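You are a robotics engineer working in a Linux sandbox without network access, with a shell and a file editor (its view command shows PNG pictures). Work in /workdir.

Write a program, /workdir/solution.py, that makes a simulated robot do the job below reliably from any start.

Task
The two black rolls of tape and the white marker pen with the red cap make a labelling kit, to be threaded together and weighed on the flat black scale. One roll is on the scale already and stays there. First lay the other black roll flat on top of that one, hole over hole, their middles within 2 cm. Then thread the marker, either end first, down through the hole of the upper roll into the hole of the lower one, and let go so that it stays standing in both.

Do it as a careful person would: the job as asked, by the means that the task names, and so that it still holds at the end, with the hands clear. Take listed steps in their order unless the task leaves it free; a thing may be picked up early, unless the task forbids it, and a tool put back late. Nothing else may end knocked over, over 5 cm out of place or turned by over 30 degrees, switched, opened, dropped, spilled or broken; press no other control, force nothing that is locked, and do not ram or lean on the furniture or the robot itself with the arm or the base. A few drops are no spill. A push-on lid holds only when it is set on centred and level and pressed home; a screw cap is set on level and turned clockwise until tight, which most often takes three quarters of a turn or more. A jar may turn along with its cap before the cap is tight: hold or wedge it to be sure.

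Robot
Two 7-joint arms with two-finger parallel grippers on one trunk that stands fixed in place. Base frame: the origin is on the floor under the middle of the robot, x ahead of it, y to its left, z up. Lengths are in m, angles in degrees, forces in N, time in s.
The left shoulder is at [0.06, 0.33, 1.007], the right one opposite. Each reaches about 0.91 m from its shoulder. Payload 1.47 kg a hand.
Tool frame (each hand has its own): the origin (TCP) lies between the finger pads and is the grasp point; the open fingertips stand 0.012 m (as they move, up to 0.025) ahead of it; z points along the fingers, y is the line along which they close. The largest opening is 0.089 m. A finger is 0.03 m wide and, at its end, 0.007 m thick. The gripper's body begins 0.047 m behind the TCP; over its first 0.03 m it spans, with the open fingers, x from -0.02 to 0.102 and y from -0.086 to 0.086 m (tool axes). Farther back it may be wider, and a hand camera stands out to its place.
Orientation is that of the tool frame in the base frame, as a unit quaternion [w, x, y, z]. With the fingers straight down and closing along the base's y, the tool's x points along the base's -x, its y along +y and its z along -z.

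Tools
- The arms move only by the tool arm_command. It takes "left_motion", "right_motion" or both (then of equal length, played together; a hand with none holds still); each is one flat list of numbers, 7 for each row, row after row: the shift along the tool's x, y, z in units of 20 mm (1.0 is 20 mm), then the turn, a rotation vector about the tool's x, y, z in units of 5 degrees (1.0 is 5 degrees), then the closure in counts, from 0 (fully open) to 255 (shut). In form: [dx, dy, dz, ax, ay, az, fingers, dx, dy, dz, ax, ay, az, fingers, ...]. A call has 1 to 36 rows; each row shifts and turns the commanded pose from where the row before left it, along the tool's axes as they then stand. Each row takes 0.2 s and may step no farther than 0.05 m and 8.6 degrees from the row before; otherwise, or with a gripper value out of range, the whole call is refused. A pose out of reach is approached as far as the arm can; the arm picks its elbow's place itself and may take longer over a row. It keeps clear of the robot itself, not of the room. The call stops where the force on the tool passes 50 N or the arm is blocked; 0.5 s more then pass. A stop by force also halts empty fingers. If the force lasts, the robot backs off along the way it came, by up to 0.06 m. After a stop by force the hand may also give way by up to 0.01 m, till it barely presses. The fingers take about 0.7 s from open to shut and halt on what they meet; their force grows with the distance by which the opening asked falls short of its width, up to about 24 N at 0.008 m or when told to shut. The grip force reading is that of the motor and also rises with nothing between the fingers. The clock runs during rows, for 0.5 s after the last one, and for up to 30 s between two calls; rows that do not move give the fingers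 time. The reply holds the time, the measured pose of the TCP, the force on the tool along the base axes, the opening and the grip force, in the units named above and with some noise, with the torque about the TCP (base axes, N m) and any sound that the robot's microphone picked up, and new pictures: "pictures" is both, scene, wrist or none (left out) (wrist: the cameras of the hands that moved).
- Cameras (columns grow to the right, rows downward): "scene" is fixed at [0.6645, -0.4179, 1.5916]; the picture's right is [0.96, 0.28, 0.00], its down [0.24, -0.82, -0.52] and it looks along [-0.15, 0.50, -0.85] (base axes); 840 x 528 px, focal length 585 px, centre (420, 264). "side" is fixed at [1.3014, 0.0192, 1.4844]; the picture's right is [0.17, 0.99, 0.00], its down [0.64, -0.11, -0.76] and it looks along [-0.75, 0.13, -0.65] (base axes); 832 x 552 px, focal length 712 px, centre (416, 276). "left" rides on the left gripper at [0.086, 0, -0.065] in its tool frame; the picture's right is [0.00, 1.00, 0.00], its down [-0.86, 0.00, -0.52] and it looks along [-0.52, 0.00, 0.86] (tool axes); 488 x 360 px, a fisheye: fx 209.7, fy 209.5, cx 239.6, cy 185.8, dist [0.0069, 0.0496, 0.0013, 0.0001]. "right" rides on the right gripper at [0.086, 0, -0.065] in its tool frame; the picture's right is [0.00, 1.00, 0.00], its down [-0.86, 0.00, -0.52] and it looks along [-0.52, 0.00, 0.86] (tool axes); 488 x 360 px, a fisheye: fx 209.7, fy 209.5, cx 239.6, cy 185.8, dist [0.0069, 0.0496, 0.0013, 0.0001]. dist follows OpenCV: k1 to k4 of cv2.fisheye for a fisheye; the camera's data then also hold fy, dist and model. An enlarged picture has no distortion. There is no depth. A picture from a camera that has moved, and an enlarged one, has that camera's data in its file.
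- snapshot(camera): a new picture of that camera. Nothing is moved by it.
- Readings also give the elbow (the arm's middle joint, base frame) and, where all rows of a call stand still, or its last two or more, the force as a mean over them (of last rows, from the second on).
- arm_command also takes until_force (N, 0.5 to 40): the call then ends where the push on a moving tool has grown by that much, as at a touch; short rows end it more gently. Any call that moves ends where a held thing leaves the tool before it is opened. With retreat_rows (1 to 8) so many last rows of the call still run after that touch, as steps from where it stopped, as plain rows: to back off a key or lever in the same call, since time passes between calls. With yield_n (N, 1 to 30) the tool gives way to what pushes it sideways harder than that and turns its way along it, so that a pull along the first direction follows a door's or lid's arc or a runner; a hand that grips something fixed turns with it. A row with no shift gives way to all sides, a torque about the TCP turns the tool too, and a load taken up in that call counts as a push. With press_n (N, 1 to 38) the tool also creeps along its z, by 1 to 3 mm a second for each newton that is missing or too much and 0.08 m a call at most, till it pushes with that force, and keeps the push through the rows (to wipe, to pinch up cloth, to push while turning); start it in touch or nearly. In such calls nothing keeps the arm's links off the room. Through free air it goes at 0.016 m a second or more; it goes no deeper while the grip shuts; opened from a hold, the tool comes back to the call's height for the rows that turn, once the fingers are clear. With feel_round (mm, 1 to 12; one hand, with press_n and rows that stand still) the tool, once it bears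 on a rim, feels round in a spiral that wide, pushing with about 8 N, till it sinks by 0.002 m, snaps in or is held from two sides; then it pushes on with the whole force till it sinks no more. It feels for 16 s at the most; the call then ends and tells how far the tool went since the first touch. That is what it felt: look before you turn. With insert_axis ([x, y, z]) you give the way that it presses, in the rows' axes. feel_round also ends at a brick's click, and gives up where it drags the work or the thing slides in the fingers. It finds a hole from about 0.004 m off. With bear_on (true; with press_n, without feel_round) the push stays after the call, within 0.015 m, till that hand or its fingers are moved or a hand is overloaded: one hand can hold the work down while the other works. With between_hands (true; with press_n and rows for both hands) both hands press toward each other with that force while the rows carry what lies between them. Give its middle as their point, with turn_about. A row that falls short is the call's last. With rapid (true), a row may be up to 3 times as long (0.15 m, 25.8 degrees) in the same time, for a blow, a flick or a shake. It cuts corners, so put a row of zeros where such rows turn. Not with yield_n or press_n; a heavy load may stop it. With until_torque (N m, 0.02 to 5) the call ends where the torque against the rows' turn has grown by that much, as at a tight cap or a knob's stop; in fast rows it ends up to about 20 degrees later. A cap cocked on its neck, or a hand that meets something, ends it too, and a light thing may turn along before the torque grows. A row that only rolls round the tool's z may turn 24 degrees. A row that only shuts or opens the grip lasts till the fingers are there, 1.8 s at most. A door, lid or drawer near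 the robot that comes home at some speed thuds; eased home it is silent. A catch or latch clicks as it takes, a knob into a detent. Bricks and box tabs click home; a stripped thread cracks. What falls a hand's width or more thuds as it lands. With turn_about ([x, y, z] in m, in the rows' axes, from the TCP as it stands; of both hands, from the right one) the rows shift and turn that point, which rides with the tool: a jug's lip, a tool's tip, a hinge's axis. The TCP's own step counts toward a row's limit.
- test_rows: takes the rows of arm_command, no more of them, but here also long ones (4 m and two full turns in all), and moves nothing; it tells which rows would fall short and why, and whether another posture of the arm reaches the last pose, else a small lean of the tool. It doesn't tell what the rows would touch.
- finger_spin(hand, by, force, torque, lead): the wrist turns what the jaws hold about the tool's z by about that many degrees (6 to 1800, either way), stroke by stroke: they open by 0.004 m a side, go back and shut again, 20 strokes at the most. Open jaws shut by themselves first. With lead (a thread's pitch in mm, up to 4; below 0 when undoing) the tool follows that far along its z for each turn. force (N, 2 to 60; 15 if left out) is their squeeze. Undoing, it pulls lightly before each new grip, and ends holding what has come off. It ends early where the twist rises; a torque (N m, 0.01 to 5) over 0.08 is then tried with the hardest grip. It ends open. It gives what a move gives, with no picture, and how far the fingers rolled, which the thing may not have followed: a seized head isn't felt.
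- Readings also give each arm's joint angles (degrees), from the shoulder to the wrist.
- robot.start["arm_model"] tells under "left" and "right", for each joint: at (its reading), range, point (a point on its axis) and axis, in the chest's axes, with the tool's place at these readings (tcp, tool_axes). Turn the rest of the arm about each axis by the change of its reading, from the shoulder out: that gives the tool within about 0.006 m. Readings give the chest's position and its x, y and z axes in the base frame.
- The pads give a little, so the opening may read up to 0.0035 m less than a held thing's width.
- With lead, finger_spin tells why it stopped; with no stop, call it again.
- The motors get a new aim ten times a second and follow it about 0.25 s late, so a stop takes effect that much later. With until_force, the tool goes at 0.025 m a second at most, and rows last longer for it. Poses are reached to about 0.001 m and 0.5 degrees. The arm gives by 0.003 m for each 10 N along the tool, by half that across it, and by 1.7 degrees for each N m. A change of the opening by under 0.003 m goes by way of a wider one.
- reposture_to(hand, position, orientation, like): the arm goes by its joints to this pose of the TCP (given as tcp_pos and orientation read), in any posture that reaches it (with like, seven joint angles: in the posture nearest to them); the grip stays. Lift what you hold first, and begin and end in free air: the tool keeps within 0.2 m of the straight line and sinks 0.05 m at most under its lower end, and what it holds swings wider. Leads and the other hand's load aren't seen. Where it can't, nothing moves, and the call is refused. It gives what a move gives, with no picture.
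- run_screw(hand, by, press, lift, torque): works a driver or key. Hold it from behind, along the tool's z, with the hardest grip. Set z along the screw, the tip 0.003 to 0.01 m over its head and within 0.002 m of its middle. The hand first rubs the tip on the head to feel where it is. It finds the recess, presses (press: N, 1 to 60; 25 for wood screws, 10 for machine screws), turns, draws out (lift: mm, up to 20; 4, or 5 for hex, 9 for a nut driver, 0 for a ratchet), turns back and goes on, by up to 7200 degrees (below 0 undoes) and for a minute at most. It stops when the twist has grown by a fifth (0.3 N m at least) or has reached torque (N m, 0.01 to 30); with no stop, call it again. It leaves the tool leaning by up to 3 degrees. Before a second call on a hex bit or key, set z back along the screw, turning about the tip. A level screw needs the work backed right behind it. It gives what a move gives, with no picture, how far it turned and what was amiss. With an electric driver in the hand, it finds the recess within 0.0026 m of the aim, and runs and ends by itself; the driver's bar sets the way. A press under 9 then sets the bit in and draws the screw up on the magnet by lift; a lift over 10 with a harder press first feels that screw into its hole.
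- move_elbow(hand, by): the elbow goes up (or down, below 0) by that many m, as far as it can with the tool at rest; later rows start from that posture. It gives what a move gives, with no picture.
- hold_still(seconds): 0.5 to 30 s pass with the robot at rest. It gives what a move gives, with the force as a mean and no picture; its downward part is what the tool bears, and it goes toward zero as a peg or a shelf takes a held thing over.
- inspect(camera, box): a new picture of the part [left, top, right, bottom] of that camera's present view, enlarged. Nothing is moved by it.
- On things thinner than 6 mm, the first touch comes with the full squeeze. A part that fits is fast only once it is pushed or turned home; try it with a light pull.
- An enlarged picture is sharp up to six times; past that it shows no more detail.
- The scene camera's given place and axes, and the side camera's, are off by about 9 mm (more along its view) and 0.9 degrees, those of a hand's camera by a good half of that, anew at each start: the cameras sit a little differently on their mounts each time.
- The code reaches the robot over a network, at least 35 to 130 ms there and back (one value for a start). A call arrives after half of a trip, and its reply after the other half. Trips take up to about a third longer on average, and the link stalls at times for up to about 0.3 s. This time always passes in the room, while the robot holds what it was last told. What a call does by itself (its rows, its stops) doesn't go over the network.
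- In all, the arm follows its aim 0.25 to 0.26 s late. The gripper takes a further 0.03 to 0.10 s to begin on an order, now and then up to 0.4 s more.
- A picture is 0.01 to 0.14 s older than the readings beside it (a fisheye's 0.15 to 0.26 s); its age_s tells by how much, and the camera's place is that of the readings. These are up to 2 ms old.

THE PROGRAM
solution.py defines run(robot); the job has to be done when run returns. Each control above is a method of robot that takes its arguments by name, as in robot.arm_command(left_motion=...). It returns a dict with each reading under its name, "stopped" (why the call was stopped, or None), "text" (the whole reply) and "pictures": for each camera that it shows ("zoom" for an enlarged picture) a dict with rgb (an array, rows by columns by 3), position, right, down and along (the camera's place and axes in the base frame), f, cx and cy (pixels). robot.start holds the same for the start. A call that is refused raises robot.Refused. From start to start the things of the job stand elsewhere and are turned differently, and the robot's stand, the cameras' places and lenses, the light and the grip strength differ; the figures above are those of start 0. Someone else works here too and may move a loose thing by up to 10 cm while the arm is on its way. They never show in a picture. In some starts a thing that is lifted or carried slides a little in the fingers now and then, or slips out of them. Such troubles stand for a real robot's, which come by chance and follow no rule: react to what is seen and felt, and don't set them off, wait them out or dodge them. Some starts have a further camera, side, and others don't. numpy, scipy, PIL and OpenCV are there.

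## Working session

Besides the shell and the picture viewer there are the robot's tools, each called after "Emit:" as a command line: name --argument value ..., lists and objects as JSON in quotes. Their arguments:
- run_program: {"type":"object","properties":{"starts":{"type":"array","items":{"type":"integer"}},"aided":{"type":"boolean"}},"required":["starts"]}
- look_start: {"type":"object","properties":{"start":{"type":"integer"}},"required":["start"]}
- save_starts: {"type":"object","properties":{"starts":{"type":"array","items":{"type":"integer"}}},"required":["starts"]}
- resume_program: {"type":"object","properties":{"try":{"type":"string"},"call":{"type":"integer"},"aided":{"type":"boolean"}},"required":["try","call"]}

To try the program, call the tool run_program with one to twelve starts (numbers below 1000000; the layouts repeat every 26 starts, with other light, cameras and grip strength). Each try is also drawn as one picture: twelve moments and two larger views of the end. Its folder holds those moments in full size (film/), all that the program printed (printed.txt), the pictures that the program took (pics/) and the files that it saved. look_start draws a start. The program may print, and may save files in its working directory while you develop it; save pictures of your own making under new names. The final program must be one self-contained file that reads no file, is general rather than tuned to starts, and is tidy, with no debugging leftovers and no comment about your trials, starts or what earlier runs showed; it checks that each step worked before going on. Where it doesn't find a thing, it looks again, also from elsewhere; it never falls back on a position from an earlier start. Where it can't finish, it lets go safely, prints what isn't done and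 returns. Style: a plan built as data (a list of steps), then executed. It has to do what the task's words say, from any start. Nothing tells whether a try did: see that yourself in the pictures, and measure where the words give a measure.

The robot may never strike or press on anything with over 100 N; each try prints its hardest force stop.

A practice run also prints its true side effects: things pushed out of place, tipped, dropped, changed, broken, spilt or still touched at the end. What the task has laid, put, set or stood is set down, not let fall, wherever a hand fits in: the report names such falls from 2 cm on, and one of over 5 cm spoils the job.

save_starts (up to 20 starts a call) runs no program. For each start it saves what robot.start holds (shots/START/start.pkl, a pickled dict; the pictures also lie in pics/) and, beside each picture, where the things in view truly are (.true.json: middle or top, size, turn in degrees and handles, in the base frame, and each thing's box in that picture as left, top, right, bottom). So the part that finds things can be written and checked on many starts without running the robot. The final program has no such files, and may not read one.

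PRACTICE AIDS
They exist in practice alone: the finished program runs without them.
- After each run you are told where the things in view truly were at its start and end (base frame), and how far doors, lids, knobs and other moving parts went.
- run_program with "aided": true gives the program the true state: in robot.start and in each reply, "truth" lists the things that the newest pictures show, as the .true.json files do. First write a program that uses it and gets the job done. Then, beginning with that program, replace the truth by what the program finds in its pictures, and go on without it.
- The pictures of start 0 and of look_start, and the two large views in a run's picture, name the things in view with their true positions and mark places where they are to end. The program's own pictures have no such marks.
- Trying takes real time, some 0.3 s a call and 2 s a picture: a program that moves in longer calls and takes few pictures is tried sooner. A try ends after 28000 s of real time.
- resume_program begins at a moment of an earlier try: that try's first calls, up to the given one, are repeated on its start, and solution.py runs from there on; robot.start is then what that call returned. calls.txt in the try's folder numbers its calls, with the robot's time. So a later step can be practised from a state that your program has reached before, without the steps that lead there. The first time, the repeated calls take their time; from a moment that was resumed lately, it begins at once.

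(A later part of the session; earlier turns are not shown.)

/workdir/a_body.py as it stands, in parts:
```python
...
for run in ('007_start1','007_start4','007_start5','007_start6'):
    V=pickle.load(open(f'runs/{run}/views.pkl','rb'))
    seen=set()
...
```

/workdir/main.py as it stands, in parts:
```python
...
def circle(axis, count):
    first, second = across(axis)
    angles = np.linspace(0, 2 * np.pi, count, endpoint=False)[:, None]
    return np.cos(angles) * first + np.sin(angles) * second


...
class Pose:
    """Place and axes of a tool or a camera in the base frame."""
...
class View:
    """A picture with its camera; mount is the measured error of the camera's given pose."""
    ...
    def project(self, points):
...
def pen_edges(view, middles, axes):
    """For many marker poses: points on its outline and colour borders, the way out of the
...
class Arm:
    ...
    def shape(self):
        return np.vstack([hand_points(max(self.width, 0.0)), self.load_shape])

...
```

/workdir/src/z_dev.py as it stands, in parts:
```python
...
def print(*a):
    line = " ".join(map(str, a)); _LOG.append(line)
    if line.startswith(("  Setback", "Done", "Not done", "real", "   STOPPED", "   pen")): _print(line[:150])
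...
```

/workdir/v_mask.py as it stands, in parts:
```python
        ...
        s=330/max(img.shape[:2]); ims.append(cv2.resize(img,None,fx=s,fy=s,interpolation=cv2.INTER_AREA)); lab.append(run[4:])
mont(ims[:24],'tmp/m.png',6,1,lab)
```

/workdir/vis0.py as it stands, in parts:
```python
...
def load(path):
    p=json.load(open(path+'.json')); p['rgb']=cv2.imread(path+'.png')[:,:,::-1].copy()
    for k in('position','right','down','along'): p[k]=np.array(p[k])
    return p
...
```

Emit:
run_program --starts '[17,18,19,20,21,22,23,24,25]' --aided true

```text
start 17: the program ran to its end; ended at 245 s after 152 calls; force stops 0; side effects: none; picture: runs/010_start17/film.png
truly, at the start (base frame, m): insulating tape middle [0.827, 0.076, 0.729], turned -54.0 degrees; insulating tape middle [0.668, -0.27, 0.747], turned -90.0 degrees; marker pen middle [0.582, -0.112, 0.729], turned 44.0 degrees; kitchen scale tare button middle [0.564, -0.325, 0.739], slid to -0.0 (shut 0.0, open 0.002); kitchen scale middle [0.65, -0.27, 0.729], turned -90.0 degrees; paint brush middle [0.535, 0.78, 0.728], turned -86.0 degrees
truly, at the end (base frame, m): insulating tape middle [0.668, -0.27, 0.766], turned -56.0 degrees; insulating tape middle [0.668, -0.27, 0.747], turned -90.0 degrees; marker pen middle [0.671, -0.269, 0.805], turned -95.0 degrees; kitchen scale tare button middle [0.564, -0.325, 0.739], slid to -0.0 (shut 0.0, open 0.002); kitchen scale middle [0.65, -0.27, 0.729], turned -90.0 degrees; paint brush middle [0.535, 0.78, 0.728], turned -86.0 degrees
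truly, parts that move: kitchen scale tare button slides from 0 (shut) to 2 (open) mm: -0 at the start, -0 to -0 on the way, -0 at the end; right near clamp jaw slides from 0 (shut) to 60 (open) mm: 0.3 at the start, 0.3 to 0.3 on the way, 0.3 at the end; station selector turns from 0 (shut) to 120 (open) degrees: 60 at the start, 60 to 60 on the way, 60 at the end; green start button slides from 0 (shut) to 5 (open) mm: -0 at the start, -0 to -0 on the way, -0 at the end; black stop button slides from 0 (shut) to 5 (open) mm: -0 at the start, -0 to -0 on the way, -0 at the end; speed dial turns from 0 (shut) to 120 (open) degrees: 60 at the start, 60 to 60 on the way, 60 at the end; direction switch turns from 0 (shut) to 90 (open) degrees: 90 at the start, 90 to 90 on the way, 90 at the end; red emergency stop slides from 0 (shut) to 8 (open) mm: 0 at the start, 0 to 0 on the way, 0 at the end
   STOPPED call 49 stopped in row 14 (left hand): the held thing left the tool; the commanded pose is now the measured one
  Setback: it slipped out of the fingers
  Setback: the pen has been moved
   pen T([0.6687, -0.2688, 0.806] ax[0.005, -0.012, 1.0] s31.54) lean 1
Done: the marker stands in both rolls on the scale.
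real 356 s, cpu 45 s, calls 152

start 18: the program ran to its end; ended at 158 s after 104 calls; force stops 0; side effects: none; picture: runs/010_start18/film.png
truly, at the start (base frame, m): insulating tape middle [0.748, 0.368, 0.729], turned 25.0 degrees; insulating tape middle [0.718, -0.156, 0.747], turned -90.0 degrees; marker pen middle [0.74, 0.037, 0.729], turned 6.0 degrees; kitchen scale tare button middle [0.614, -0.211, 0.739], slid to -0.0 (shut 0.0, open 0.002); kitchen scale middle [0.7, -0.156, 0.729], turned -90.0 degrees
truly, at the end (base frame, m): insulating tape middle [0.718, -0.156, 0.766], turned -45.0 degrees; insulating tape middle [0.718, -0.156, 0.747], turned -90.0 degrees; marker pen middle [0.717, -0.155, 0.805], turned -24.0 degrees; kitchen scale tare button middle [0.614, -0.211, 0.739], slid to -0.0 (shut 0.0, open 0.002)
truly, parts that move: kitchen scale tare button slides from 0 (shut) to 2 (open) mm: -0 at the start, -0 to -0 on the way, -0 at the end; black stop button slides from 0 (shut) to 5 (open) mm: -0 at the start, -0 to -0 on the way, -0 at the end; green start button slides from 0 (shut) to 5 (open) mm: -0 at the start, -0 to -0 on the way, -0 at the end; station selector turns from 0 (shut) to 120 (open) degrees: 60 at the start, 60 to 60 on the way, 60 at the end; speed dial turns from 0 (shut) to 120 (open) degrees: 60 at the start, 60 to 60 on the way, 60 at the end; direction switch turns from 0 (shut) to 90 (open) degrees: 90 at the start, 90 to 90 on the way, 90 at the end; red emergency stop slides from 0 (shut) to 8 (open) mm: 0 at the start, 0 to 0 on the way, 0 at the end; main switch turns from 0 (shut) to 90 (open) degrees: 90 at the start, 90 to 90 on the way, 90 at the end
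   pen T([0.7156, -0.1565, 0.804] ax[0.014, -0.003, 1.0] s31.68) lean 1
Done: the marker stands in both rolls on the scale.
real 243 s, cpu 27 s, calls 103

start 19: the program ran to its end; ended at 139 s after 91 calls; force stops 0; side effects: none; picture: runs/010_start19/film.png
truly, at the start (base frame, m): insulating tape middle [0.777, -0.021, 0.729], turned 26.0 degrees; insulating tape middle [0.718, -0.253, 0.747], turned -90.0 degrees; marker pen middle [0.647, -0.118, 0.729], turned 18.0 degrees; kitchen scale tare button middle [0.614, -0.308, 0.739], slid to -0.0 (shut 0.0, open 0.002); paint brush middle [0.585, 0.78, 0.728], turned -86.0 degrees; kitchen scale middle [0.7, -0.253, 0.729], turned -90.0 degrees; main switch middle [0.85, 0.565, 0.784], turned to 90.0 degrees (shut 0.0, open 90.0); direction switch middle [0.85, 0.495, 0.784], turned to 90.0 degrees (shut 0.0, open 90.0); right clamp valve middle [0.85, 0.695, 0.784], turned to 0.0 degrees (shut 0.0, open 90.0); speed dial middle [0.85, 0.425, 0.784], turned to 60.0 degrees (shut 0.0, open 120.0)
truly, at the end (base frame, m): insulating tape middle [0.718, -0.253, 0.766], turned 40.0 degrees; insulating tape middle [0.718, -0.253, 0.747], turned -90.0 degrees; marker pen middle [0.723, -0.254, 0.805], turned -58.0 degrees; kitchen scale tare button middle [0.614, -0.308, 0.739], slid to -0.0 (shut 0.0, open 0.002)
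truly, parts that move: kitchen scale tare button slides from 0 (shut) to 2 (open) mm: -0 at the start, -0 to -0 on the way, -0 at the end; main switch turns from 0 (shut) to 90 (open) degrees: 90 at the start, 90 to 90 on the way, 90 at the end; direction switch turns from 0 (shut) to 90 (open) degrees: 90 at the start, 90 to 90 on the way, 90 at the end; right clamp valve turns from 0 (shut) to 90 (open) degrees: 0 at the start, 0 to 0 on the way, 0 at the end; speed dial turns from 0 (shut) to 120 (open) degrees: 60 at the start, 60 to 60 on the way, 60 at the end; right near clamp jaw slides from 0 (shut) to 60 (open) mm: 0.3 at the start, 0.3 to 0.3 on the way, 0.3 at the end; black stop button slides from 0 (shut) to 5 (open) mm: -0 at the start, -0 to -0 on the way, -0 at the end; red emergency stop slides from 0 (shut) to 8 (open) mm: 0 at the start, 0 to 0 on the way, 0 at the end
   pen T([0.7213, -0.2543, 0.8063] ax[-0.004, 0.01, 1.0] s41.74) lean 1
Done: the marker stands in both rolls on the scale.
real 230 s, cpu 29 s, calls 91

start 20: the program ran to its end; ended at 236 s after 146 calls; force stops 0; side effects: none; picture: runs/010_start20/film.png
truly, at the start (base frame, m): insulating tape middle [0.586, 0.223, 0.729], turned -78.0 degrees; insulating tape middle [0.618, -0.305, 0.747], turned -90.0 degrees; marker pen middle [0.499, 0.039, 0.729], turned 136.0 degrees; kitchen scale tare button middle [0.514, -0.36, 0.739], slid to -0.0 (shut 0.0, open 0.002); kitchen scale middle [0.6, -0.305, 0.729], turned -90.0 degrees; black stop button middle [0.75, 0.18, 0.779], slid to -0.0 (shut 0.0, open 0.005); green start button middle [0.75, 0.24, 0.779], slid to -0.0 (shut 0.0, open 0.005); number five board carrier middle [0.765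, -0.105, 0.733], turned 0.0 degrees; station selector middle [0.75, 0.305, 0.784], turned to 60.0 degrees (shut 0.0, open 120.0)
truly, at the end (base frame, m): insulating tape middle [0.618, -0.305, 0.766], turned -160.0 degrees; insulating tape middle [0.618, -0.305, 0.747], turned -90.0 degrees; marker pen middle [0.619, -0.304, 0.805], turned -100.0 degrees; kitchen scale tare button middle [0.514, -0.36, 0.739], slid to -0.0 (shut 0.0, open 0.002); paint brush middle [0.485, 0.73, 0.728], turned -86.0 degrees; kitchen scale middle [0.6, -0.305, 0.729], turned -90.0 degrees
truly, parts that move: kitchen scale tare button slides from 0 (shut) to 2 (open) mm: -0 at the start, -0 to -0 on the way, -0 at the end; black stop button slides from 0 (shut) to 5 (open) mm: -0 at the start, -0 to -0 on the way, -0 at the end; green start button slides from 0 (shut) to 5 (open) mm: -0 at the start, -0 to -0 on the way, -0 at the end; station selector turns from 0 (shut) to 120 (open) degrees: 60 at the start, 60 to 60 on the way, 60 at the end; red emergency stop slides from 0 (shut) to 8 (open) mm: 0 at the start, 0 to 0 on the way, 0 at the end; speed dial turns from 0 (shut) to 120 (open) degrees: 60 at the start, 60 to 60 on the way, 60 at the end; direction switch turns from 0 (shut) to 90 (open) degrees: 90 at the start, 90 to 90 on the way, 90 at the end; main switch turns from 0 (shut) to 90 (open) degrees: 90 at the start, 90 to 90 on the way, 90 at the end
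   STOPPED call 29 stopped in row 5 (right hand): the held thing left the tool; the commanded pose is now the measured one
  Setback: it slipped out of the fingers
   STOPPED call 31 stopped in row 1 (right hand): the held thing left the tool; the commanded pose is now the measured one
   STOPPED call 83 stopped in row 7 (right hand): the held thing left the tool; the commanded pose is now the measured one
  Setback: it slipped out of the fingers
  Setback: it slipped out of the fingers
   pen T([0.6182, -0.3047, 0.8063] ax[-0.01, 0.056, 0.998] s17.31) lean 3
Done: the marker stands in both rolls on the scale.
real 364 s, cpu 50 s, calls 146

start 21: the program ran to its end; ended at 141 s after 92 calls; force stops 0; side effects: none; picture: runs/010_start21/film.png
truly, at the start (base frame, m): insulating tape middle [0.571, 0.132, 0.729], turned 132.0 degrees; insulating tape middle [0.668, -0.218, 0.747], turned -90.0 degrees; marker pen middle [0.667, 0.055, 0.729], turned -87.0 degrees; kitchen scale tare button middle [0.564, -0.273, 0.739], slid to -0.0 (shut 0.0, open 0.002); kitchen scale middle [0.65, -0.218, 0.729], turned -90.0 degrees
truly, at the end (base frame, m): insulating tape middle [0.669, -0.219, 0.766], turned 105.0 degrees; insulating tape middle [0.668, -0.218, 0.747], turned -90.0 degrees; marker pen middle [0.666, -0.218, 0.805], turned -61.0 degrees; kitchen scale tare button middle [0.564, -0.273, 0.739], slid to -0.0 (shut 0.0, open 0.002); paint brush middle [0.535, 0.78, 0.728], turned -86.0 degrees; kitchen scale middle [0.65, -0.218, 0.729], turned -90.0 degrees
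truly, parts that move: kitchen scale tare button slides from 0 (shut) to 2 (open) mm: -0 at the start, -0 to -0 on the way, -0 at the end; black stop button slides from 0 (shut) to 5 (open) mm: -0 at the start, -0 to -0 on the way, -0 at the end; green start button slides from 0 (shut) to 5 (open) mm: -0 at the start, -0 to -0 on the way, -0 at the end; station selector turns from 0 (shut) to 120 (open) degrees: 60 at the start, 60 to 60 on the way, 60 at the end; red emergency stop slides from 0 (shut) to 8 (open) mm: 0 at the start, 0 to 0 on the way, 0 at the end; speed dial turns from 0 (shut) to 120 (open) degrees: 60 at the start, 60 to 60 on the way, 60 at the end; direction switch turns from 0 (shut) to 90 (open) degrees: 90 at the start, 90 to 90 on the way, 90 at the end; left near clamp jaw slides from 0 (shut) to 60 (open) mm: 0.3 at the start, 0.3 to 0.3 on the way, 0.3 at the end
   pen T([0.6666, -0.2151, 0.8063] ax[-0.018, 0.059, -0.998] s29.95) lean 4
Done: the marker stands in both rolls on the scale.
real 244 s, cpu 30 s, calls 92

start 22: the program ran to its end; ended at 178 s after 116 calls; force stops 0; side effects: none; picture: runs/010_start22/film.png
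truly, at the start (base frame, m): insulating tape middle [0.66, 0.163, 0.729], turned 149.0 degrees; insulating tape middle [0.666, -0.2, 0.747], turned -90.0 degrees; marker pen middle [0.55, -0.049, 0.729], turned 12.0 degrees; kitchen scale tare button middle [0.562, -0.255, 0.739], slid to -0.0 (shut 0.0, open 0.002); black stop button middle [0.75, 0.18, 0.779], slid to -0.0 (shut 0.0, open 0.005); green start button middle [0.75, 0.24, 0.779], slid to -0.0 (shut 0.0, open 0.005); station selector middle [0.75, 0.305, 0.784], turned to 60.0 degrees (shut 0.0, open 120.0); kitchen scale middle [0.648, -0.2, 0.729], turned -90.0 degrees
truly, at the end (base frame, m): insulating tape middle [0.667, -0.2, 0.766], turned 167.0 degrees; insulating tape middle [0.667, -0.2, 0.747], turned -90.0 degrees; marker pen middle [0.666, -0.201, 0.805], turned 106.0 degrees; kitchen scale tare button middle [0.562, -0.255, 0.739], slid to -0.0 (shut 0.0, open 0.002); paint brush middle [0.485, 0.73, 0.728], turned -86.0 degrees; kitchen scale middle [0.648, -0.2, 0.729], turned -90.0 degrees
truly, parts that move: kitchen scale tare button slides from 0 (shut) to 2 (open) mm: -0 at the start, -0 to -0 on the way, -0 at the end; black stop button slides from 0 (shut) to 5 (open) mm: -0 at the start, -0 to -0 on the way, -0 at the end; green start button slides from 0 (shut) to 5 (open) mm: -0 at the start, -0 to -0 on the way, -0 at the end; station selector turns from 0 (shut) to 120 (open) degrees: 60 at the start, 60 to 60 on the way, 60 at the end; red emergency stop slides from 0 (shut) to 8 (open) mm: 0 at the start, 0 to 0 on the way, 0 at the end; speed dial turns from 0 (shut) to 120 (open) degrees: 60 at the start, 60 to 60 on the way, 60 at the end; direction switch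 turns from 0 (shut) to 90 (open) degrees: 90 at the start, 90 to 90 on the way, 90 at the end; main switch turns from 0 (shut) to 90 (open) degrees: 90 at the start, 90 to 90 on the way, 90 at the end
  Setback: the roll has been moved
   STOPPED call 78 stopped in row 7 (right hand): the held thing left the tool; the commanded pose is now the measured one
  Setback: it slipped out of the fingers
   pen T([0.6665, -0.1995, 0.8065] ax[0.005, -0.048, 0.999] s16.24) lean 3
Done: the marker stands in both rolls on the scale.
real 283 s, cpu 41 s, calls 116

start 23: the program ran to its end; ended at 169 s after 116 calls; force stops 0; side effects: none; picture: runs/010_start23/film.png
truly, at the start (base frame, m): insulating tape middle [0.589, 0.207, 0.729], turned -53.0 degrees; insulating tape middle [0.668, -0.215, 0.747], turned -90.0 degrees; marker pen middle [0.56, 0.072, 0.729], turned 140.0 degrees; kitchen scale tare button middle [0.564, -0.27, 0.739], slid to -0.0 (shut 0.0, open 0.002); kitchen scale middle [0.65, -0.215, 0.729], turned -90.0 degrees; black stop button middle [0.8, 0.23, 0.779], slid to -0.0 (shut 0.0, open 0.005)
truly, at the end (base frame, m): insulating tape middle [0.623, -0.259, 0.766], turned -111.0 degrees; insulating tape middle [0.623, -0.26, 0.747], turned -90.0 degrees; marker pen middle [0.624, -0.257, 0.805], turned -77.0 degrees; kitchen scale tare button middle [0.564, -0.27, 0.739], slid to -0.0 (shut 0.0, open 0.002); paint brush middle [0.535, 0.78, 0.728], turned -86.0 degrees; kitchen scale middle [0.65, -0.215, 0.729], turned -90.0 degrees
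truly, parts that move: kitchen scale tare button slides from 0 (shut) to 2 (open) mm: -0 at the start, -0 to -0 on the way, -0 at the end; black stop button slides from 0 (shut) to 5 (open) mm: -0 at the start, -0 to -0 on the way, -0 at the end; right near clamp jaw slides from 0 (shut) to 60 (open) mm: 0.3 at the start, 0.3 to 0.3 on the way, 0.3 at the end; green start button slides from 0 (shut) to 5 (open) mm: -0 at the start, -0 to -0 on the way, -0 at the end; red emergency stop slides from 0 (shut) to 8 (open) mm: 0 at the start, 0 to 0 on the way, 0 at the end; station selector turns from 0 (shut) to 120 (open) degrees: 60 at the start, 60 to 60 on the way, 60 at the end; speed dial turns from 0 (shut) to 120 (open) degrees: 60 at the start, 60 to 60 on the way, 60 at the end; direction switch turns from 0 (shut) to 90 (open) degrees: 90 at the start, 90 to 90 on the way, 90 at the end
  Setback: a roll is not where it was
   pen T([0.6236, -0.2613, 0.8066] ax[-0.022, 0.083, 0.996] s11.23) lean 5
Done: the marker stands in both rolls on the scale.
real 277 s, cpu 33 s, calls 116

start 24: the program ran to its end; ended at 166 s after 107 calls; force stops 0; side effects: none; picture: runs/010_start24/film.png
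truly, at the start (base frame, m): insulating tape middle [0.57, 0.35, 0.729], turned 98.0 degrees; insulating tape middle [0.54, -0.15, 0.747], turned -90.0 degrees; marker pen middle [0.524, 0.232, 0.729], turned 156.0 degrees; kitchen scale middle [0.522, -0.15, 0.729], turned -90.0 degrees; kitchen scale tare button middle [0.436, -0.205, 0.739], slid to -0.0 (shut 0.0, open 0.002); number five board carrier middle [0.687, 0.05, 0.733], turned 0.0 degrees; green start button middle [0.75, 0.29, 0.779], slid to -0.0 (shut 0.0, open 0.005); black stop button middle [0.75, 0.23, 0.779], slid to -0.0 (shut 0.0, open 0.005); station selector middle [0.75, 0.355, 0.784], turned to 60.0 degrees (shut 0.0, open 120.0); speed dial middle [0.75, 0.425, 0.784], turned to 60.0 degrees (shut 0.0, open 120.0); direction switch middle [0.75, 0.495, 0.784], turned to 90.0 degrees (shut 0.0, open 90.0)
truly, at the end (base frame, m): insulating tape middle [0.539, -0.15, 0.766], turned 30.0 degrees; insulating tape middle [0.54, -0.15, 0.747], turned -90.0 degrees; marker pen middle [0.542, -0.149, 0.805], turned -109.0 degrees; kitchen scale tare button middle [0.436, -0.205, 0.739], slid to -0.0 (shut 0.0, open 0.002); kitchen scale middle [0.522, -0.15, 0.729], turned -90.0 degrees; paint brush middle [0.485, 0.78, 0.728], turned -86.0 degrees
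truly, parts that move: kitchen scale tare button slides from 0 (shut) to 2 (open) mm: -0 at the start, -0 to -0 on the way, -0 at the end; green start button slides from 0 (shut) to 5 (open) mm: -0 at the start, -0 to -0 on the way, -0 at the end; black stop button slides from 0 (shut) to 5 (open) mm: -0 at the start, -0 to -0 on the way, -0 at the end; station selector turns from 0 (shut) to 120 (open) degrees: 60 at the start, 60 to 60 on the way, 60 at the end; speed dial turns from 0 (shut) to 120 (open) degrees: 60 at the start, 60 to 60 on the way, 60 at the end; direction switch turns from 0 (shut) to 90 (open) degrees: 90 at the start, 90 to 90 on the way, 90 at the end; main switch turns from 0 (shut) to 90 (open) degrees: 90 at the start, 90 to 90 on the way, 90 at the end; red emergency stop slides from 0 (shut) to 8 (open) mm: 0 at the start, 0 to 0 on the way, 0 at the end
   pen T([0.5407, -0.1482, 0.8046] ax[0.004, 0.024, 1.0] s38.47) lean 1
Done: the marker stands in both rolls on the scale.
real 275 s, cpu 31 s, calls 107

start 25: the program ran to its end; ended at 147 s after 88 calls; force stops 0; side effects: none; picture: runs/010_start25/film.png
truly, at the start (base frame, m): insulating tape middle [0.598, 0.065, 0.729], turned 57.0 degrees; insulating tape middle [0.668, -0.271, 0.747], turned -90.0 degrees; marker pen middle [0.666, -0.028, 0.729], turned -12.0 degrees; kitchen scale tare button middle [0.564, -0.326, 0.739], slid to -0.0 (shut 0.0, open 0.002); kitchen scale middle [0.65, -0.271, 0.729], turned -90.0 degrees; black stop button middle [0.8, 0.23, 0.779], slid to -0.0 (shut 0.0, open 0.005); green start button middle [0.8, 0.29, 0.779], slid to -0.0 (shut 0.0, open 0.005)
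truly, at the end (base frame, m): insulating tape middle [0.668, -0.271, 0.766], turned 47.0 degrees; insulating tape middle [0.668, -0.271, 0.747], turned -90.0 degrees; marker pen middle [0.667, -0.27, 0.805], turned 20.0 degrees; kitchen scale tare button middle [0.564, -0.326, 0.739], slid to -0.0 (shut 0.0, open 0.002); kitchen scale middle [0.65, -0.271, 0.729], turned -90.0 degrees; paint brush middle [0.535, 0.78, 0.728], turned -86.0 degrees
truly, parts that move: kitchen scale tare button slides from 0 (shut) to 2 (open) mm: -0 at the start, -0 to -0 on the way, -0 at the end; black stop button slides from 0 (shut) to 5 (open) mm: -0 at the start, -0 to -0 on the way, -0 at the end; green start button slides from 0 (shut) to 5 (open) mm: -0 at the start, -0 to -0 on the way, -0 at the end; right near clamp jaw slides from 0 (shut) to 60 (open) mm: 0.3 at the start, 0.3 to 0.3 on the way, 0.3 at the end; red emergency stop slides from 0 (shut) to 8 (open) mm: 0 at the start, 0 to 0 on the way, 0 at the end; station selector turns from 0 (shut) to 120 (open) degrees: 60 at the start, 60 to 60 on the way, 60 at the end; speed dial turns from 0 (shut) to 120 (open) degrees: 60 at the start, 60 to 60 on the way, 60 at the end
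   pen T([0.6651, -0.2729, 0.8063] ax[0.044, 0.021, 0.999] s43.19) lean 3
Done: the marker stands in both rolls on the scale.
real 228 s, cpu 28 s, calls 88
```

```bash
cd /workdir && grep -v "can_follow\|carry_along" runs/010_start20/log.txt | cut -c1-190; sed -n '25,36p;80,92p' runs/010_start20/calls.txt | cut -c1-200
```

```text
Step: find the two rolls and the marker
Step: measure the roll on the scale
   [  5.1] travel([P([0.36, 0.53, 1.037] az0 tilt0)]) -> None left q[-18, -24, -13, 128, -5, 75, -29] w0.0888 z1.0368
   [  9.8] travel([P([0.514, -0.322, 0.948] az1 tilt5)]) -> None right q[-76, -19, 72, 126, 23, 56, -17] w0.0887 z0.9474
      truth [('ins', [0.586, 0.223, 0.729], 0, -78.0), ('ins', [0.618, -0.305, 0.747], 0, -90.0), ('mar', [0.499, 0.039, 0.729], 0, 136.0)]
   [ 13.7] travel([P([0.585, -0.346, 0.84] az53 tilt20)]) -> None right q[-74, 41, 70, 123, -35, 36, -38] w0.0887 z0.8393
   [ 19.7] travel([P([0.574, -0.257, 0.84] az-47 tilt20)]) -> None right q[-34, 22, 49, 123, -52, 44, 98] w0.0887 z0.8402
   [ 23.9] travel([P([0.61, -0.303, 0.823] az3 tilt45)]) -> None right q[-56, 32, 55, 127, -136, 17, 112] w0.0887 z0.8231
   [ 25.0] solve_mount() -> [[0.0065, 0.0013, -0.0052, -0.0104, 0.0065, -0.0149],[0.6183, -0.3053, 0.7573],0.0001]
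   [ 25.0] calibrate() -> [0.6183, -0.3053, 0.7573]
Step: lay the loose roll on it, hole over hole
   [ 25.0] best_grasp() -> G(right az36 t47 o0.076 h0.0020 e0 relay=False)
   [ 34.8] travel([P([0.539, 0.17, 0.88] az46 tilt20)]) -> None right q[7, 50, 55, 86, -54, 49, 29] w0.0887 z0.8790
   [ 35.9] study() -> T([0.5862, 0.2228, 0.7411] ax[0.0, 0.0, 1.0] s1.00)
   [ 35.9] best_grasp() -> G(right az16 t28 o0.076 h0.0020 e0 relay=False)
   [ 41.8] travel([P([0.584, 0.222, 0.86] az16 tilt28)]) -> None right q[33, 54, 28, 67, -52, 47, 60] w0.0887 z0.8590
   [ 44.3] roll_near() -> T([0.586, 0.2228, 0.7394] ax[0.0, 0.0, 1.0] s1.00)
   [ 44.3] second_look() -> T([0.586, 0.2228, 0.7394] ax[0.0, 0.0, 1.0] s1.00)
   [ 49.1] lower() -> False right q[36, 64, 22, 66, -56, 38, 66] w0.0762 z0.7481
   STOPPED call 29 stopped in row 5 (right hand): the held thing left the tool; the commanded pose is now the measured one
  Setback: it slipped out of the fingers
   STOPPED call 31 stopped in row 1 (right hand): the held thing left the tool; the commanded pose is now the measured one
Step: lay the loose roll on it, hole over hole
   [ 56.0] best_grasp() -> G(right az17 t28 o0.076 h0.0020 e0 relay=False)
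   [ 66.2] travel([P([0.543, 0.18, 0.88] az47 tilt20)]) -> None right q[12, 48, 47, 84, -47, 46, 26] w0.0886 z0.8797
      truth [('ins', [0.585, 0.229, 0.729], 0, -83.0), ('ins', [0.618, -0.305, 0.747], 0, -90.0), ('mar', [0.499, 0.039, 0.729], 0, 136.0)]
   [ 67.2] study() -> T([0.5859, 0.2286, 0.7407] ax[0.0, 0.0, 1.0] s1.00)
   [ 67.2] best_grasp() -> G(right az17 t28 o0.076 h0.0020 e0 relay=False)
   [ 72.8] travel([P([0.584, 0.228, 0.859] az17 tilt28)]) -> None right q[38, 53, 20, 66, -44, 45, 57] w0.0886 z0.8587
   [ 75.4] roll_near() -> T([0.5854, 0.2289, 0.7395] ax[0.0, 0.0, 1.0] s1.00)
   [ 75.4] second_look() -> T([0.5854, 0.2289, 0.7395] ax[0.0, 0.0, 1.0] s1.00)
   [ 80.0] lower() -> False right q[40, 64, 15, 64, -47, 36, 63] w0.0757 z0.7483
      truth [('ins', [0.585, 0.229, 0.754], 0, -83.0), ('ins', [0.618, -0.305, 0.747], 0, -90.0), ('mar', [0.499, 0.039, 0.729], 0, 136.0)]
   [ 84.1] held_roll() -> T([0.5846, 0.2294, 0.7646] ax[0.001, 0.003, 1.0] s1.00)
      truth [('ins', [0.577, -0.241, 0.784], 0, -157.0), ('ins', [0.618, -0.305, 0.747], 0, -90.0), ('mar', [0.499, 0.039, 0.729], 0, 136.0)]
   [ 92.2] base_near() -> T([0.6183, -0.3053, 0.7572] ax[0.0, 0.0, 1.0] s1.00)
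      truth [('ins', [0.62, -0.305, 0.78], 1, -159.0), ('ins', [0.618, -0.305, 0.747], 0, -90.0), ('mar', [0.499, 0.039, 0.729], 0, 136.0)]
   [ 95.2] held_roll() -> T([0.6204, -0.3055, 0.7899] ax[-0.006, -0.004, 1.0] s1.00)
   [100.2] lower() -> True right q[18, 28, -10, 116, -43, 32, 103] w0.0609 z0.7853
      truth [('ins', [0.618, -0.305, 0.767], 0, -159.0), ('ins', [0.618, -0.305, 0.747], 0, -90.0), ('mar', [0.499, 0.039, 0.729], 0, 136.0)]
   [101.3] held_roll() -> T([0.6181, -0.305, 0.7765] ax[0.003, -0.001, 1.0] s1.00)
      truth [('ins', [0.618, -0.305, 0.766], 0, -160.0), ('ins', [0.618, -0.305, 0.747], 0, -90.0), ('mar', [0.499, 0.039, 0.729], 0, 136.0)]
   [106.8] roll_near() -> T([0.6181, -0.3047, 0.7766] ax[0.0, 0.0, 1.0] s1.00)
Step: thread the marker through both rolls
   [106.8] best_grasp() -> G(right az-47 t45 o0.042 h0.0015 e1 relay=False)
   [112.8] travel([P([0.456, 0.002, 0.88] az40 tilt20)]) -> None right q[14, 6, 26, 134, -6, 21, 4] w0.0887 z0.8802
   [113.8] study() -> T([0.4989, 0.038, 0.7291] ax[0.712, -0.702, 0.0] s49.83)
   [113.8] best_grasp() -> G(right az135 t45 o0.042 h0.0015 e-1 relay=False)
   [120.6] travel([P([0.511, 0.027, 0.86] az135 tilt45)]) -> None right q[0, 44, 32, 87, 22, 72, -119] w0.0887 z0.8599
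   [123.0] second_look() -> T([0.4986, 0.038, 0.7291] ax[0.715, -0.7, 0.0] s50.81)
   [128.1] lower() -> False right q[2, 55, 29, 86, 20, 63, -124] w0.0421 z0.7503
   STOPPED call 83 stopped in row 7 (right hand): the held thing left the tool; the commanded pose is now the measured one
  Setback: it slipped out of the fingers
Step: thread the marker through both rolls
   [134.9] best_grasp() -> G(right az0 t53 o0.042 h0.0015 e1 relay=False)
   [144.4] travel([P([0.465, -0.01, 0.88] az38 tilt20)]) -> None right q[-2, 37, 62, 101, 130, -48, -139] w0.0890 z0.8799
      truth [('ins', [0.618, -0.305, 0.766], 0, -160.0), ('ins', [0.618, -0.305, 0.747], 0, -90.0), ('mar', [0.512, 0.028, 0.729], 0, 135.0)]
   [145.4] study() -> T([0.5117, 0.027, 0.7291] ax[0.702, -0.712, 0.0] s49.77)
   [145.4] best_grasp() -> G(right az135 t45 o0.042 h0.0015 e-1 relay=False)
   [154.4] travel([P([0.523, 0.015, 0.86] az135 tilt45)]) -> None right q[-2, 45, 32, 85, 21, 72, -118] w0.0890 z0.8601
   [156.9] second_look() -> T([0.5114, 0.0269, 0.7291] ax[0.705, -0.71, 0.0] s50.98)
   [161.9] lower() -> False right q[0, 56, 30, 84, 18, 63, -123] w0.0423 z0.7498
   [167.7] held_pen RAISED Slipped('it slipped out of the fingers')
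  Setback: it slipped out of the fingers
Step: thread the marker through both rolls
   [169.8] best_grasp() -> G(right az0 t45 o0.042 h0.0015 e1 relay=False)
   [176.9] travel([P([0.476, -0.02, 0.88] az37 tilt20)]) -> None right q[6, 6, 31, 134, -8, 21, 6] w0.0888 z0.8795
      truth [('ins', [0.618, -0.305, 0.766], 0, -160.0), ('ins', [0.618, -0.305, 0.747], 0, -90.0), ('mar', [0.572, -0.019, 0.729], 18, 139.0)]
   [179.9] travel([P([0.522, -0.051, 0.88] az31 tilt20)]) -> None right q[4, 10, 27, 129, -11, 22, 8] w0.0888 z0.8794
   [181.0] study() -> T([0.5722, -0.0203, 0.7291] ax[0.754, -0.657, 0.0] s50.26)
   [181.0] best_grasp() -> G(right az139 t45 o0.042 h0.0015 e-1 relay=False)
   [187.3] travel([P([0.585, -0.031, 0.86] az139 tilt45)]) -> None right q[-5, 60, 40, 62, 6, 87, -116] w0.0888 z0.8605
   [189.8] second_look() -> T([0.5718, -0.0205, 0.7291] ax[0.757, -0.653, 0.0] s51.95)
   [194.9] lower() -> False right q[-3, 70, 37, 60, 4, 80, -121] w0.0416 z0.7504
      truth [('ins', [0.618, -0.305, 0.766], 0, -160.0), ('ins', [0.618, -0.305, 0.747], 0, -90.0), ('mar', [0.572, -0.02, 0.858], 18, 139.0)]
   [200.7] held_pen() -> T([0.5711, -0.0209, 0.8592] ax[0.758, -0.652, 0.005] s26.83)
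   [205.0] travel([P([0.614, -0.286, 0.905] az103 tilt-45)]) -> None right q[-10, 30, 38, 101, -62, 81, -51] w0.0169 z0.9061
      truth [('ins', [0.618, -0.305, 0.766], 0, -160.0), ('ins', [0.618, -0.305, 0.747], 0, -90.0), ('mar', [0.62, -0.306, 0.887], 90, 147.0)]
   [206.1] held_pen() -> T([0.6185, -0.306, 0.8881] ax[0.001, 0.004, 1.0] s35.72)
   [206.1] roll_near() -> T([0.6181, -0.3054, 0.7766] ax[0.0, 0.0, 1.0] s1.00)
   [210.0] aim_pen() -> None
   [215.9] lower() -> True right q[-7, 38, 34, 102, -67, 76, -44] w0.0169 z0.8236
      truth [('ins', [0.618, -0.305, 0.766], 0, -160.0), ('ins', [0.618, -0.305, 0.747], 0, -90.0), ('mar', [0.619, -0.304, 0.805], 90, -100.0)]
   [224.1] standing_pen() -> T([0.6182, -0.3047, 0.8063] ax[-0.01, 0.056, 0.998] s17.31)
   pen T([0.6182, -0.3047, 0.8063] ax[-0.01, 0.056, 0.998] s17.31) lean 3
Step: move the hands clear
   [235.7] travel([P([0.36, -0.33, 1.037] az0 tilt0)]) -> None right q[-56, -49, 38, 135, 28, 88, -30] w0.0883 z1.0374
Done: the marker stands in both rolls on the scale.
real 364 s, cpu 50 s, calls 146
25 45.4 s arm_command
26 46.5 s hold_still
27 49.1 s arm_command
28 50.5 s arm_command
29 53.2 s arm_command
30 55.3 s hold_still
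31 56.0 s arm_command
32 62.5 s arm_command
33 64.6 s arm_command
34 66.2 s reposture_to
35 67.2 s hold_still
36 67.3 s inspect
80 128.1 s arm_command
81 129.2 s arm_command
82 130.8 s arm_command
83 132.8 s arm_command
84 134.9 s hold_still
85 138.2 s arm_command
86 140.3 s reposture_to
87 142.3 s reposture_to
88 144.4 s reposture_to
89 145.4 s hold_still
90 145.5 s inspect
91 146.2 s snapshot
92 150.4 s reposture_to
```

View /workdir/runs/010_start20/film.png

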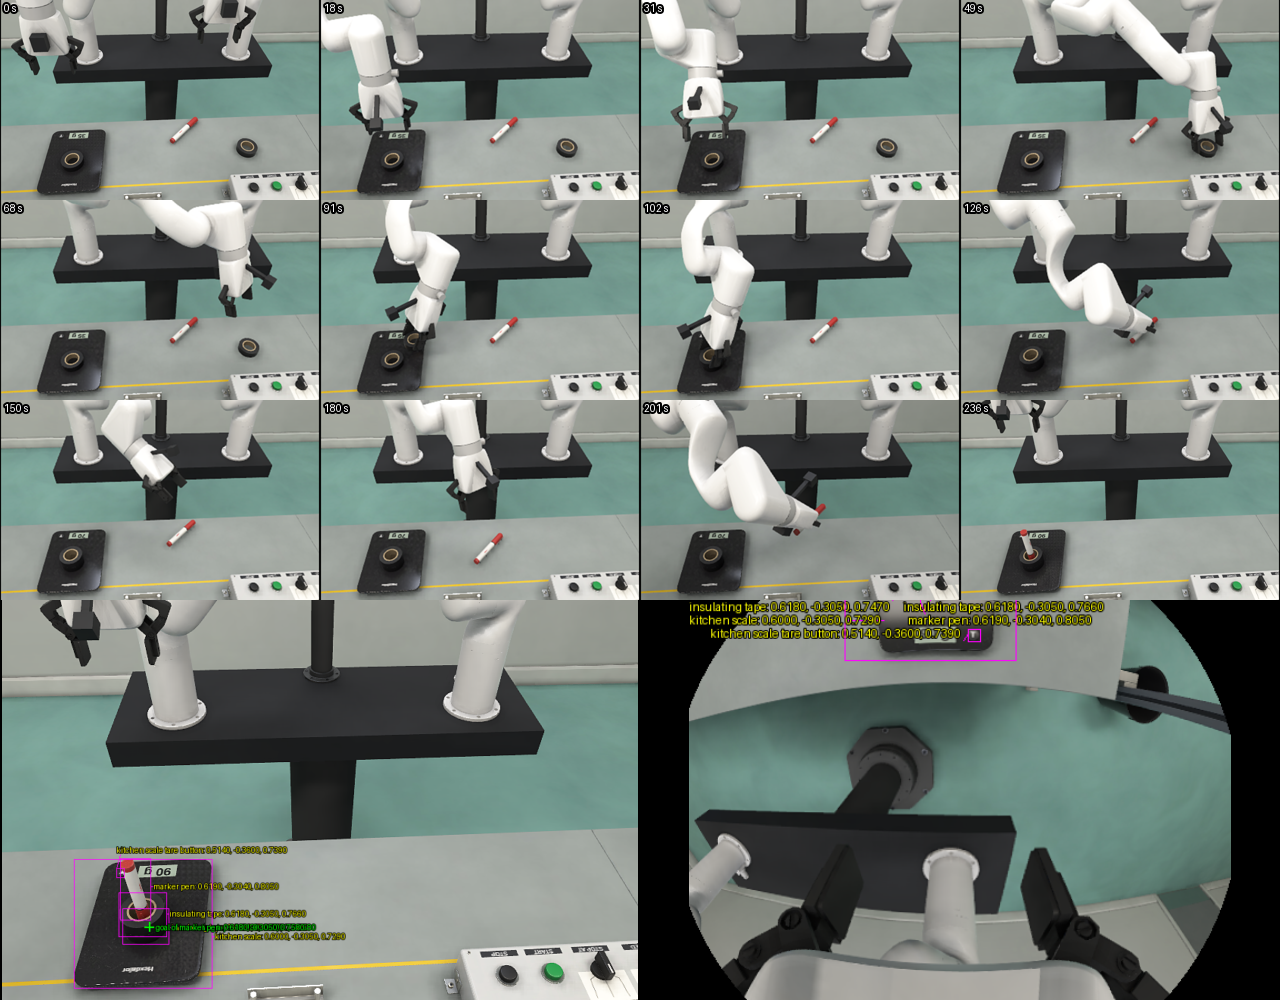

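```bash
cd /workdir && cat > v_stand.py <<'E'
import sys,pickle,glob
exec(open('main.py').read())
tiles=[]
for run in sys.argv[1:]:
    V=[e for e in pickle.load(open(f'runs/{run}/views.pkl','rb')) if e[0]=='pen']
    pic=V[-1][1]; es=[e for e in V if e[1] is pic]
    e=max(es,key=lambda e:e[6][2])
    v=View(pic); v.pose=Pose(e[2],e[3])
    im=v.rgb.astype(np.uint8).copy()
    pts=pen_edges(v,e[6][0][None],e[6][1][None])[0][0]
    for p in v.project(pts): cv2.circle(im,tuple(int(x) for x in p),3,(0,255,0),-1)
    im=cv2.resize(im,(int(im.shape[1]*400/im.shape[0]),400))
    cv2.putText(im,'%s %.0f'%(run[-7:],e[6][2]),(5,20),0,0.6,(255,255,0),2)
    print(run,np.round([x[6][2] for x in es],0))
    tiles.append(im)
cv2.imwrite('tmp/m.png',np.hstack(tiles)[...,::-1])
E
python3 v_stand.py 010_start20 010_start22 010_start23 010_start25; grep -h -A8 "Setback: it slipped" runs/0{08,09,10}*/log.txt | grep -c truth;  for r in 008_start9 009_start11 010_start17 010_start20 010_start22; do echo $r; grep "truth\|slipped\|lower()" runs/$r/log.txt | grep -B2 -A2 "Setback: it slipped" | cut -c1-170; done
```

```text
010_start20 [17. 14. 13.  3.  2.  6.  6.  4.  4.]
010_start22 [16.  6. -9. 12.  4. 12.  8. -0.  5.]
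010_start23 [11.  7.  5.  4.  4.  4.  7.  7.  8.]
010_start25 [43. 33. 33. 34. 37. 34. 33. 33. 39.]
8
008_start9
      truth [('ins', [0.62, 0.059, 0.729], 0, -81.0), ('ins', [0.664, -0.15, 0.747], 0, -90.0), ('mar', [0.548, 0.132, 0.729], 0, -2.0)]
   [ 78.5] lower() -> False right q[40, 52, -12, 80, 31, 43, -72] w0.0760 z0.7465
  Setback: it slipped out of the fingers
      truth [('ins', [0.621, 0.06, 0.729], 0, -84.0), ('ins', [0.664, -0.15, 0.747], 0, -90.0), ('mar', [0.548, 0.132, 0.729], 0, -2.0)]
   [114.1] lower() -> False right q[35, 52, -4, 80, 23, 42, -69] w0.0760 z0.7485
009_start11
   NOTE arm_command ['heard: thud'] ['stopped', 'text', 't', 'chest position', 'chest axes', 'heard', 'stopped in row 13 (right hand)', 'truth', 'pictures']
   [ 62.6] carry_along RAISED Slipped('it slipped out of the fingers')
  Setback: it slipped out of the fingers
      truth [('ins', [0.658, -0.002, 0.729], 0, 125.0), ('ins', [0.668, -0.171, 0.747], 0, -90.0), ('mar', [0.626, 0.221, 0.729], 0, 59.0)]
   [127.3] lower() -> False left q[5, 51, 24, 96, -60, 15, 43] w0.0761 z0.7439
--
      truth [('ins', [0.668, -0.171, 0.766], 0, 115.0), ('ins', [0.668, -0.171, 0.747], 0, -90.0), ('mar', [0.626, 0.221, 0.729], 0, 59.0)]
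   [179.5] lower() -> False left q[-8, 50, 42, 104, -86, 75, 139] w0.0419 z0.7494
  Setback: it slipped out of the fingers
      truth [('ins', [0.668, -0.171, 0.766], 0, 115.0), ('ins', [0.668, -0.171, 0.747], 0, -90.0), ('mar', [0.625, 0.218, 0.729], 0, 58.0)]
   [211.0] lower() -> False left q[-5, 47, 38, 105, -84, 72, 139] w0.0425 z0.7499
010_start17
   NOTE arm_command ['heard: thud'] ['stopped', 'text', 't', 'chest position', 'chest axes', 'heard', 'stopped in row 14 (left hand)', 'truth', 'pictures']
   [ 81.0] carry_along RAISED Slipped('it slipped out of the fingers')
  Setback: it slipped out of the fingers
      truth [('ins', [0.801, 0.045, 0.729], 0, -43.0), ('ins', [0.668, -0.27, 0.747], 0, -90.0), ('mar', [0.582, -0.112, 0.729], 0, 44.0)]
   [128.7] lower() -> False left q[12, 66, 12, 67, 60, 18, -91] w0.0759 z0.7455
010_start20
      truth [('ins', [0.586, 0.223, 0.729], 0, -78.0), ('ins', [0.618, -0.305, 0.747], 0, -90.0), ('mar', [0.499, 0.039, 0.729], 0, 136.0)]
   [ 49.1] lower() -> False right q[36, 64, 22, 66, -56, 38, 66] w0.0762 z0.7481
  Setback: it slipped out of the fingers
      truth [('ins', [0.585, 0.229, 0.729], 0, -83.0), ('ins', [0.618, -0.305, 0.747], 0, -90.0), ('mar', [0.499, 0.039, 0.729], 0, 136.0)]
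   [ 80.0] lower() -> False right q[40, 64, 15, 64, -47, 36, 63] w0.0757 z0.7483
--
      truth [('ins', [0.618, -0.305, 0.766], 0, -160.0), ('ins', [0.618, -0.305, 0.747], 0, -90.0), ('mar', [0.499, 0.039, 0.729], 0, 136.0)]
   [128.1] lower() -> False right q[2, 55, 29, 86, 20, 63, -124] w0.0421 z0.7503
  Setback: it slipped out of the fingers
      truth [('ins', [0.618, -0.305, 0.766], 0, -160.0), ('ins', [0.618, -0.305, 0.747], 0, -90.0), ('mar', [0.512, 0.028, 0.729], 0, 135.0)]
   [161.9] lower() -> False right q[0, 56, 30, 84, 18, 63, -123] w0.0423 z0.7498
   [167.7] held_pen RAISED Slipped('it slipped out of the fingers')
  Setback: it slipped out of the fingers
      truth [('ins', [0.618, -0.305, 0.766], 0, -160.0), ('ins', [0.618, -0.305, 0.747], 0, -90.0), ('mar', [0.572, -0.019, 0.729], 18, 139.0)]
   [194.9] lower() -> False right q[-3, 70, 37, 60, 4, 80, -121] w0.0416 z0.7504
010_start22
      truth [('ins', [0.667, -0.2, 0.766], 0, 167.0), ('ins', [0.667, -0.2, 0.747], 0, -90.0), ('mar', [0.55, -0.049, 0.729], 0, 12.0)]
   [114.2] lower() -> False right q[-22, 46, 55, 129, -132, 45, 121] w0.0426 z0.7512
  Setback: it slipped out of the fingers
      truth [('ins', [0.667, -0.2, 0.766], 0, 167.0), ('ins', [0.667, -0.2, 0.747], 0, -90.0), ('mar', [0.53, -0.051, 0.729], 18, 7.0)]
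   [140.1] lower() -> False right q[-19, 42, 54, 127, -112, 40, 111] w0.0419 z0.7517
```

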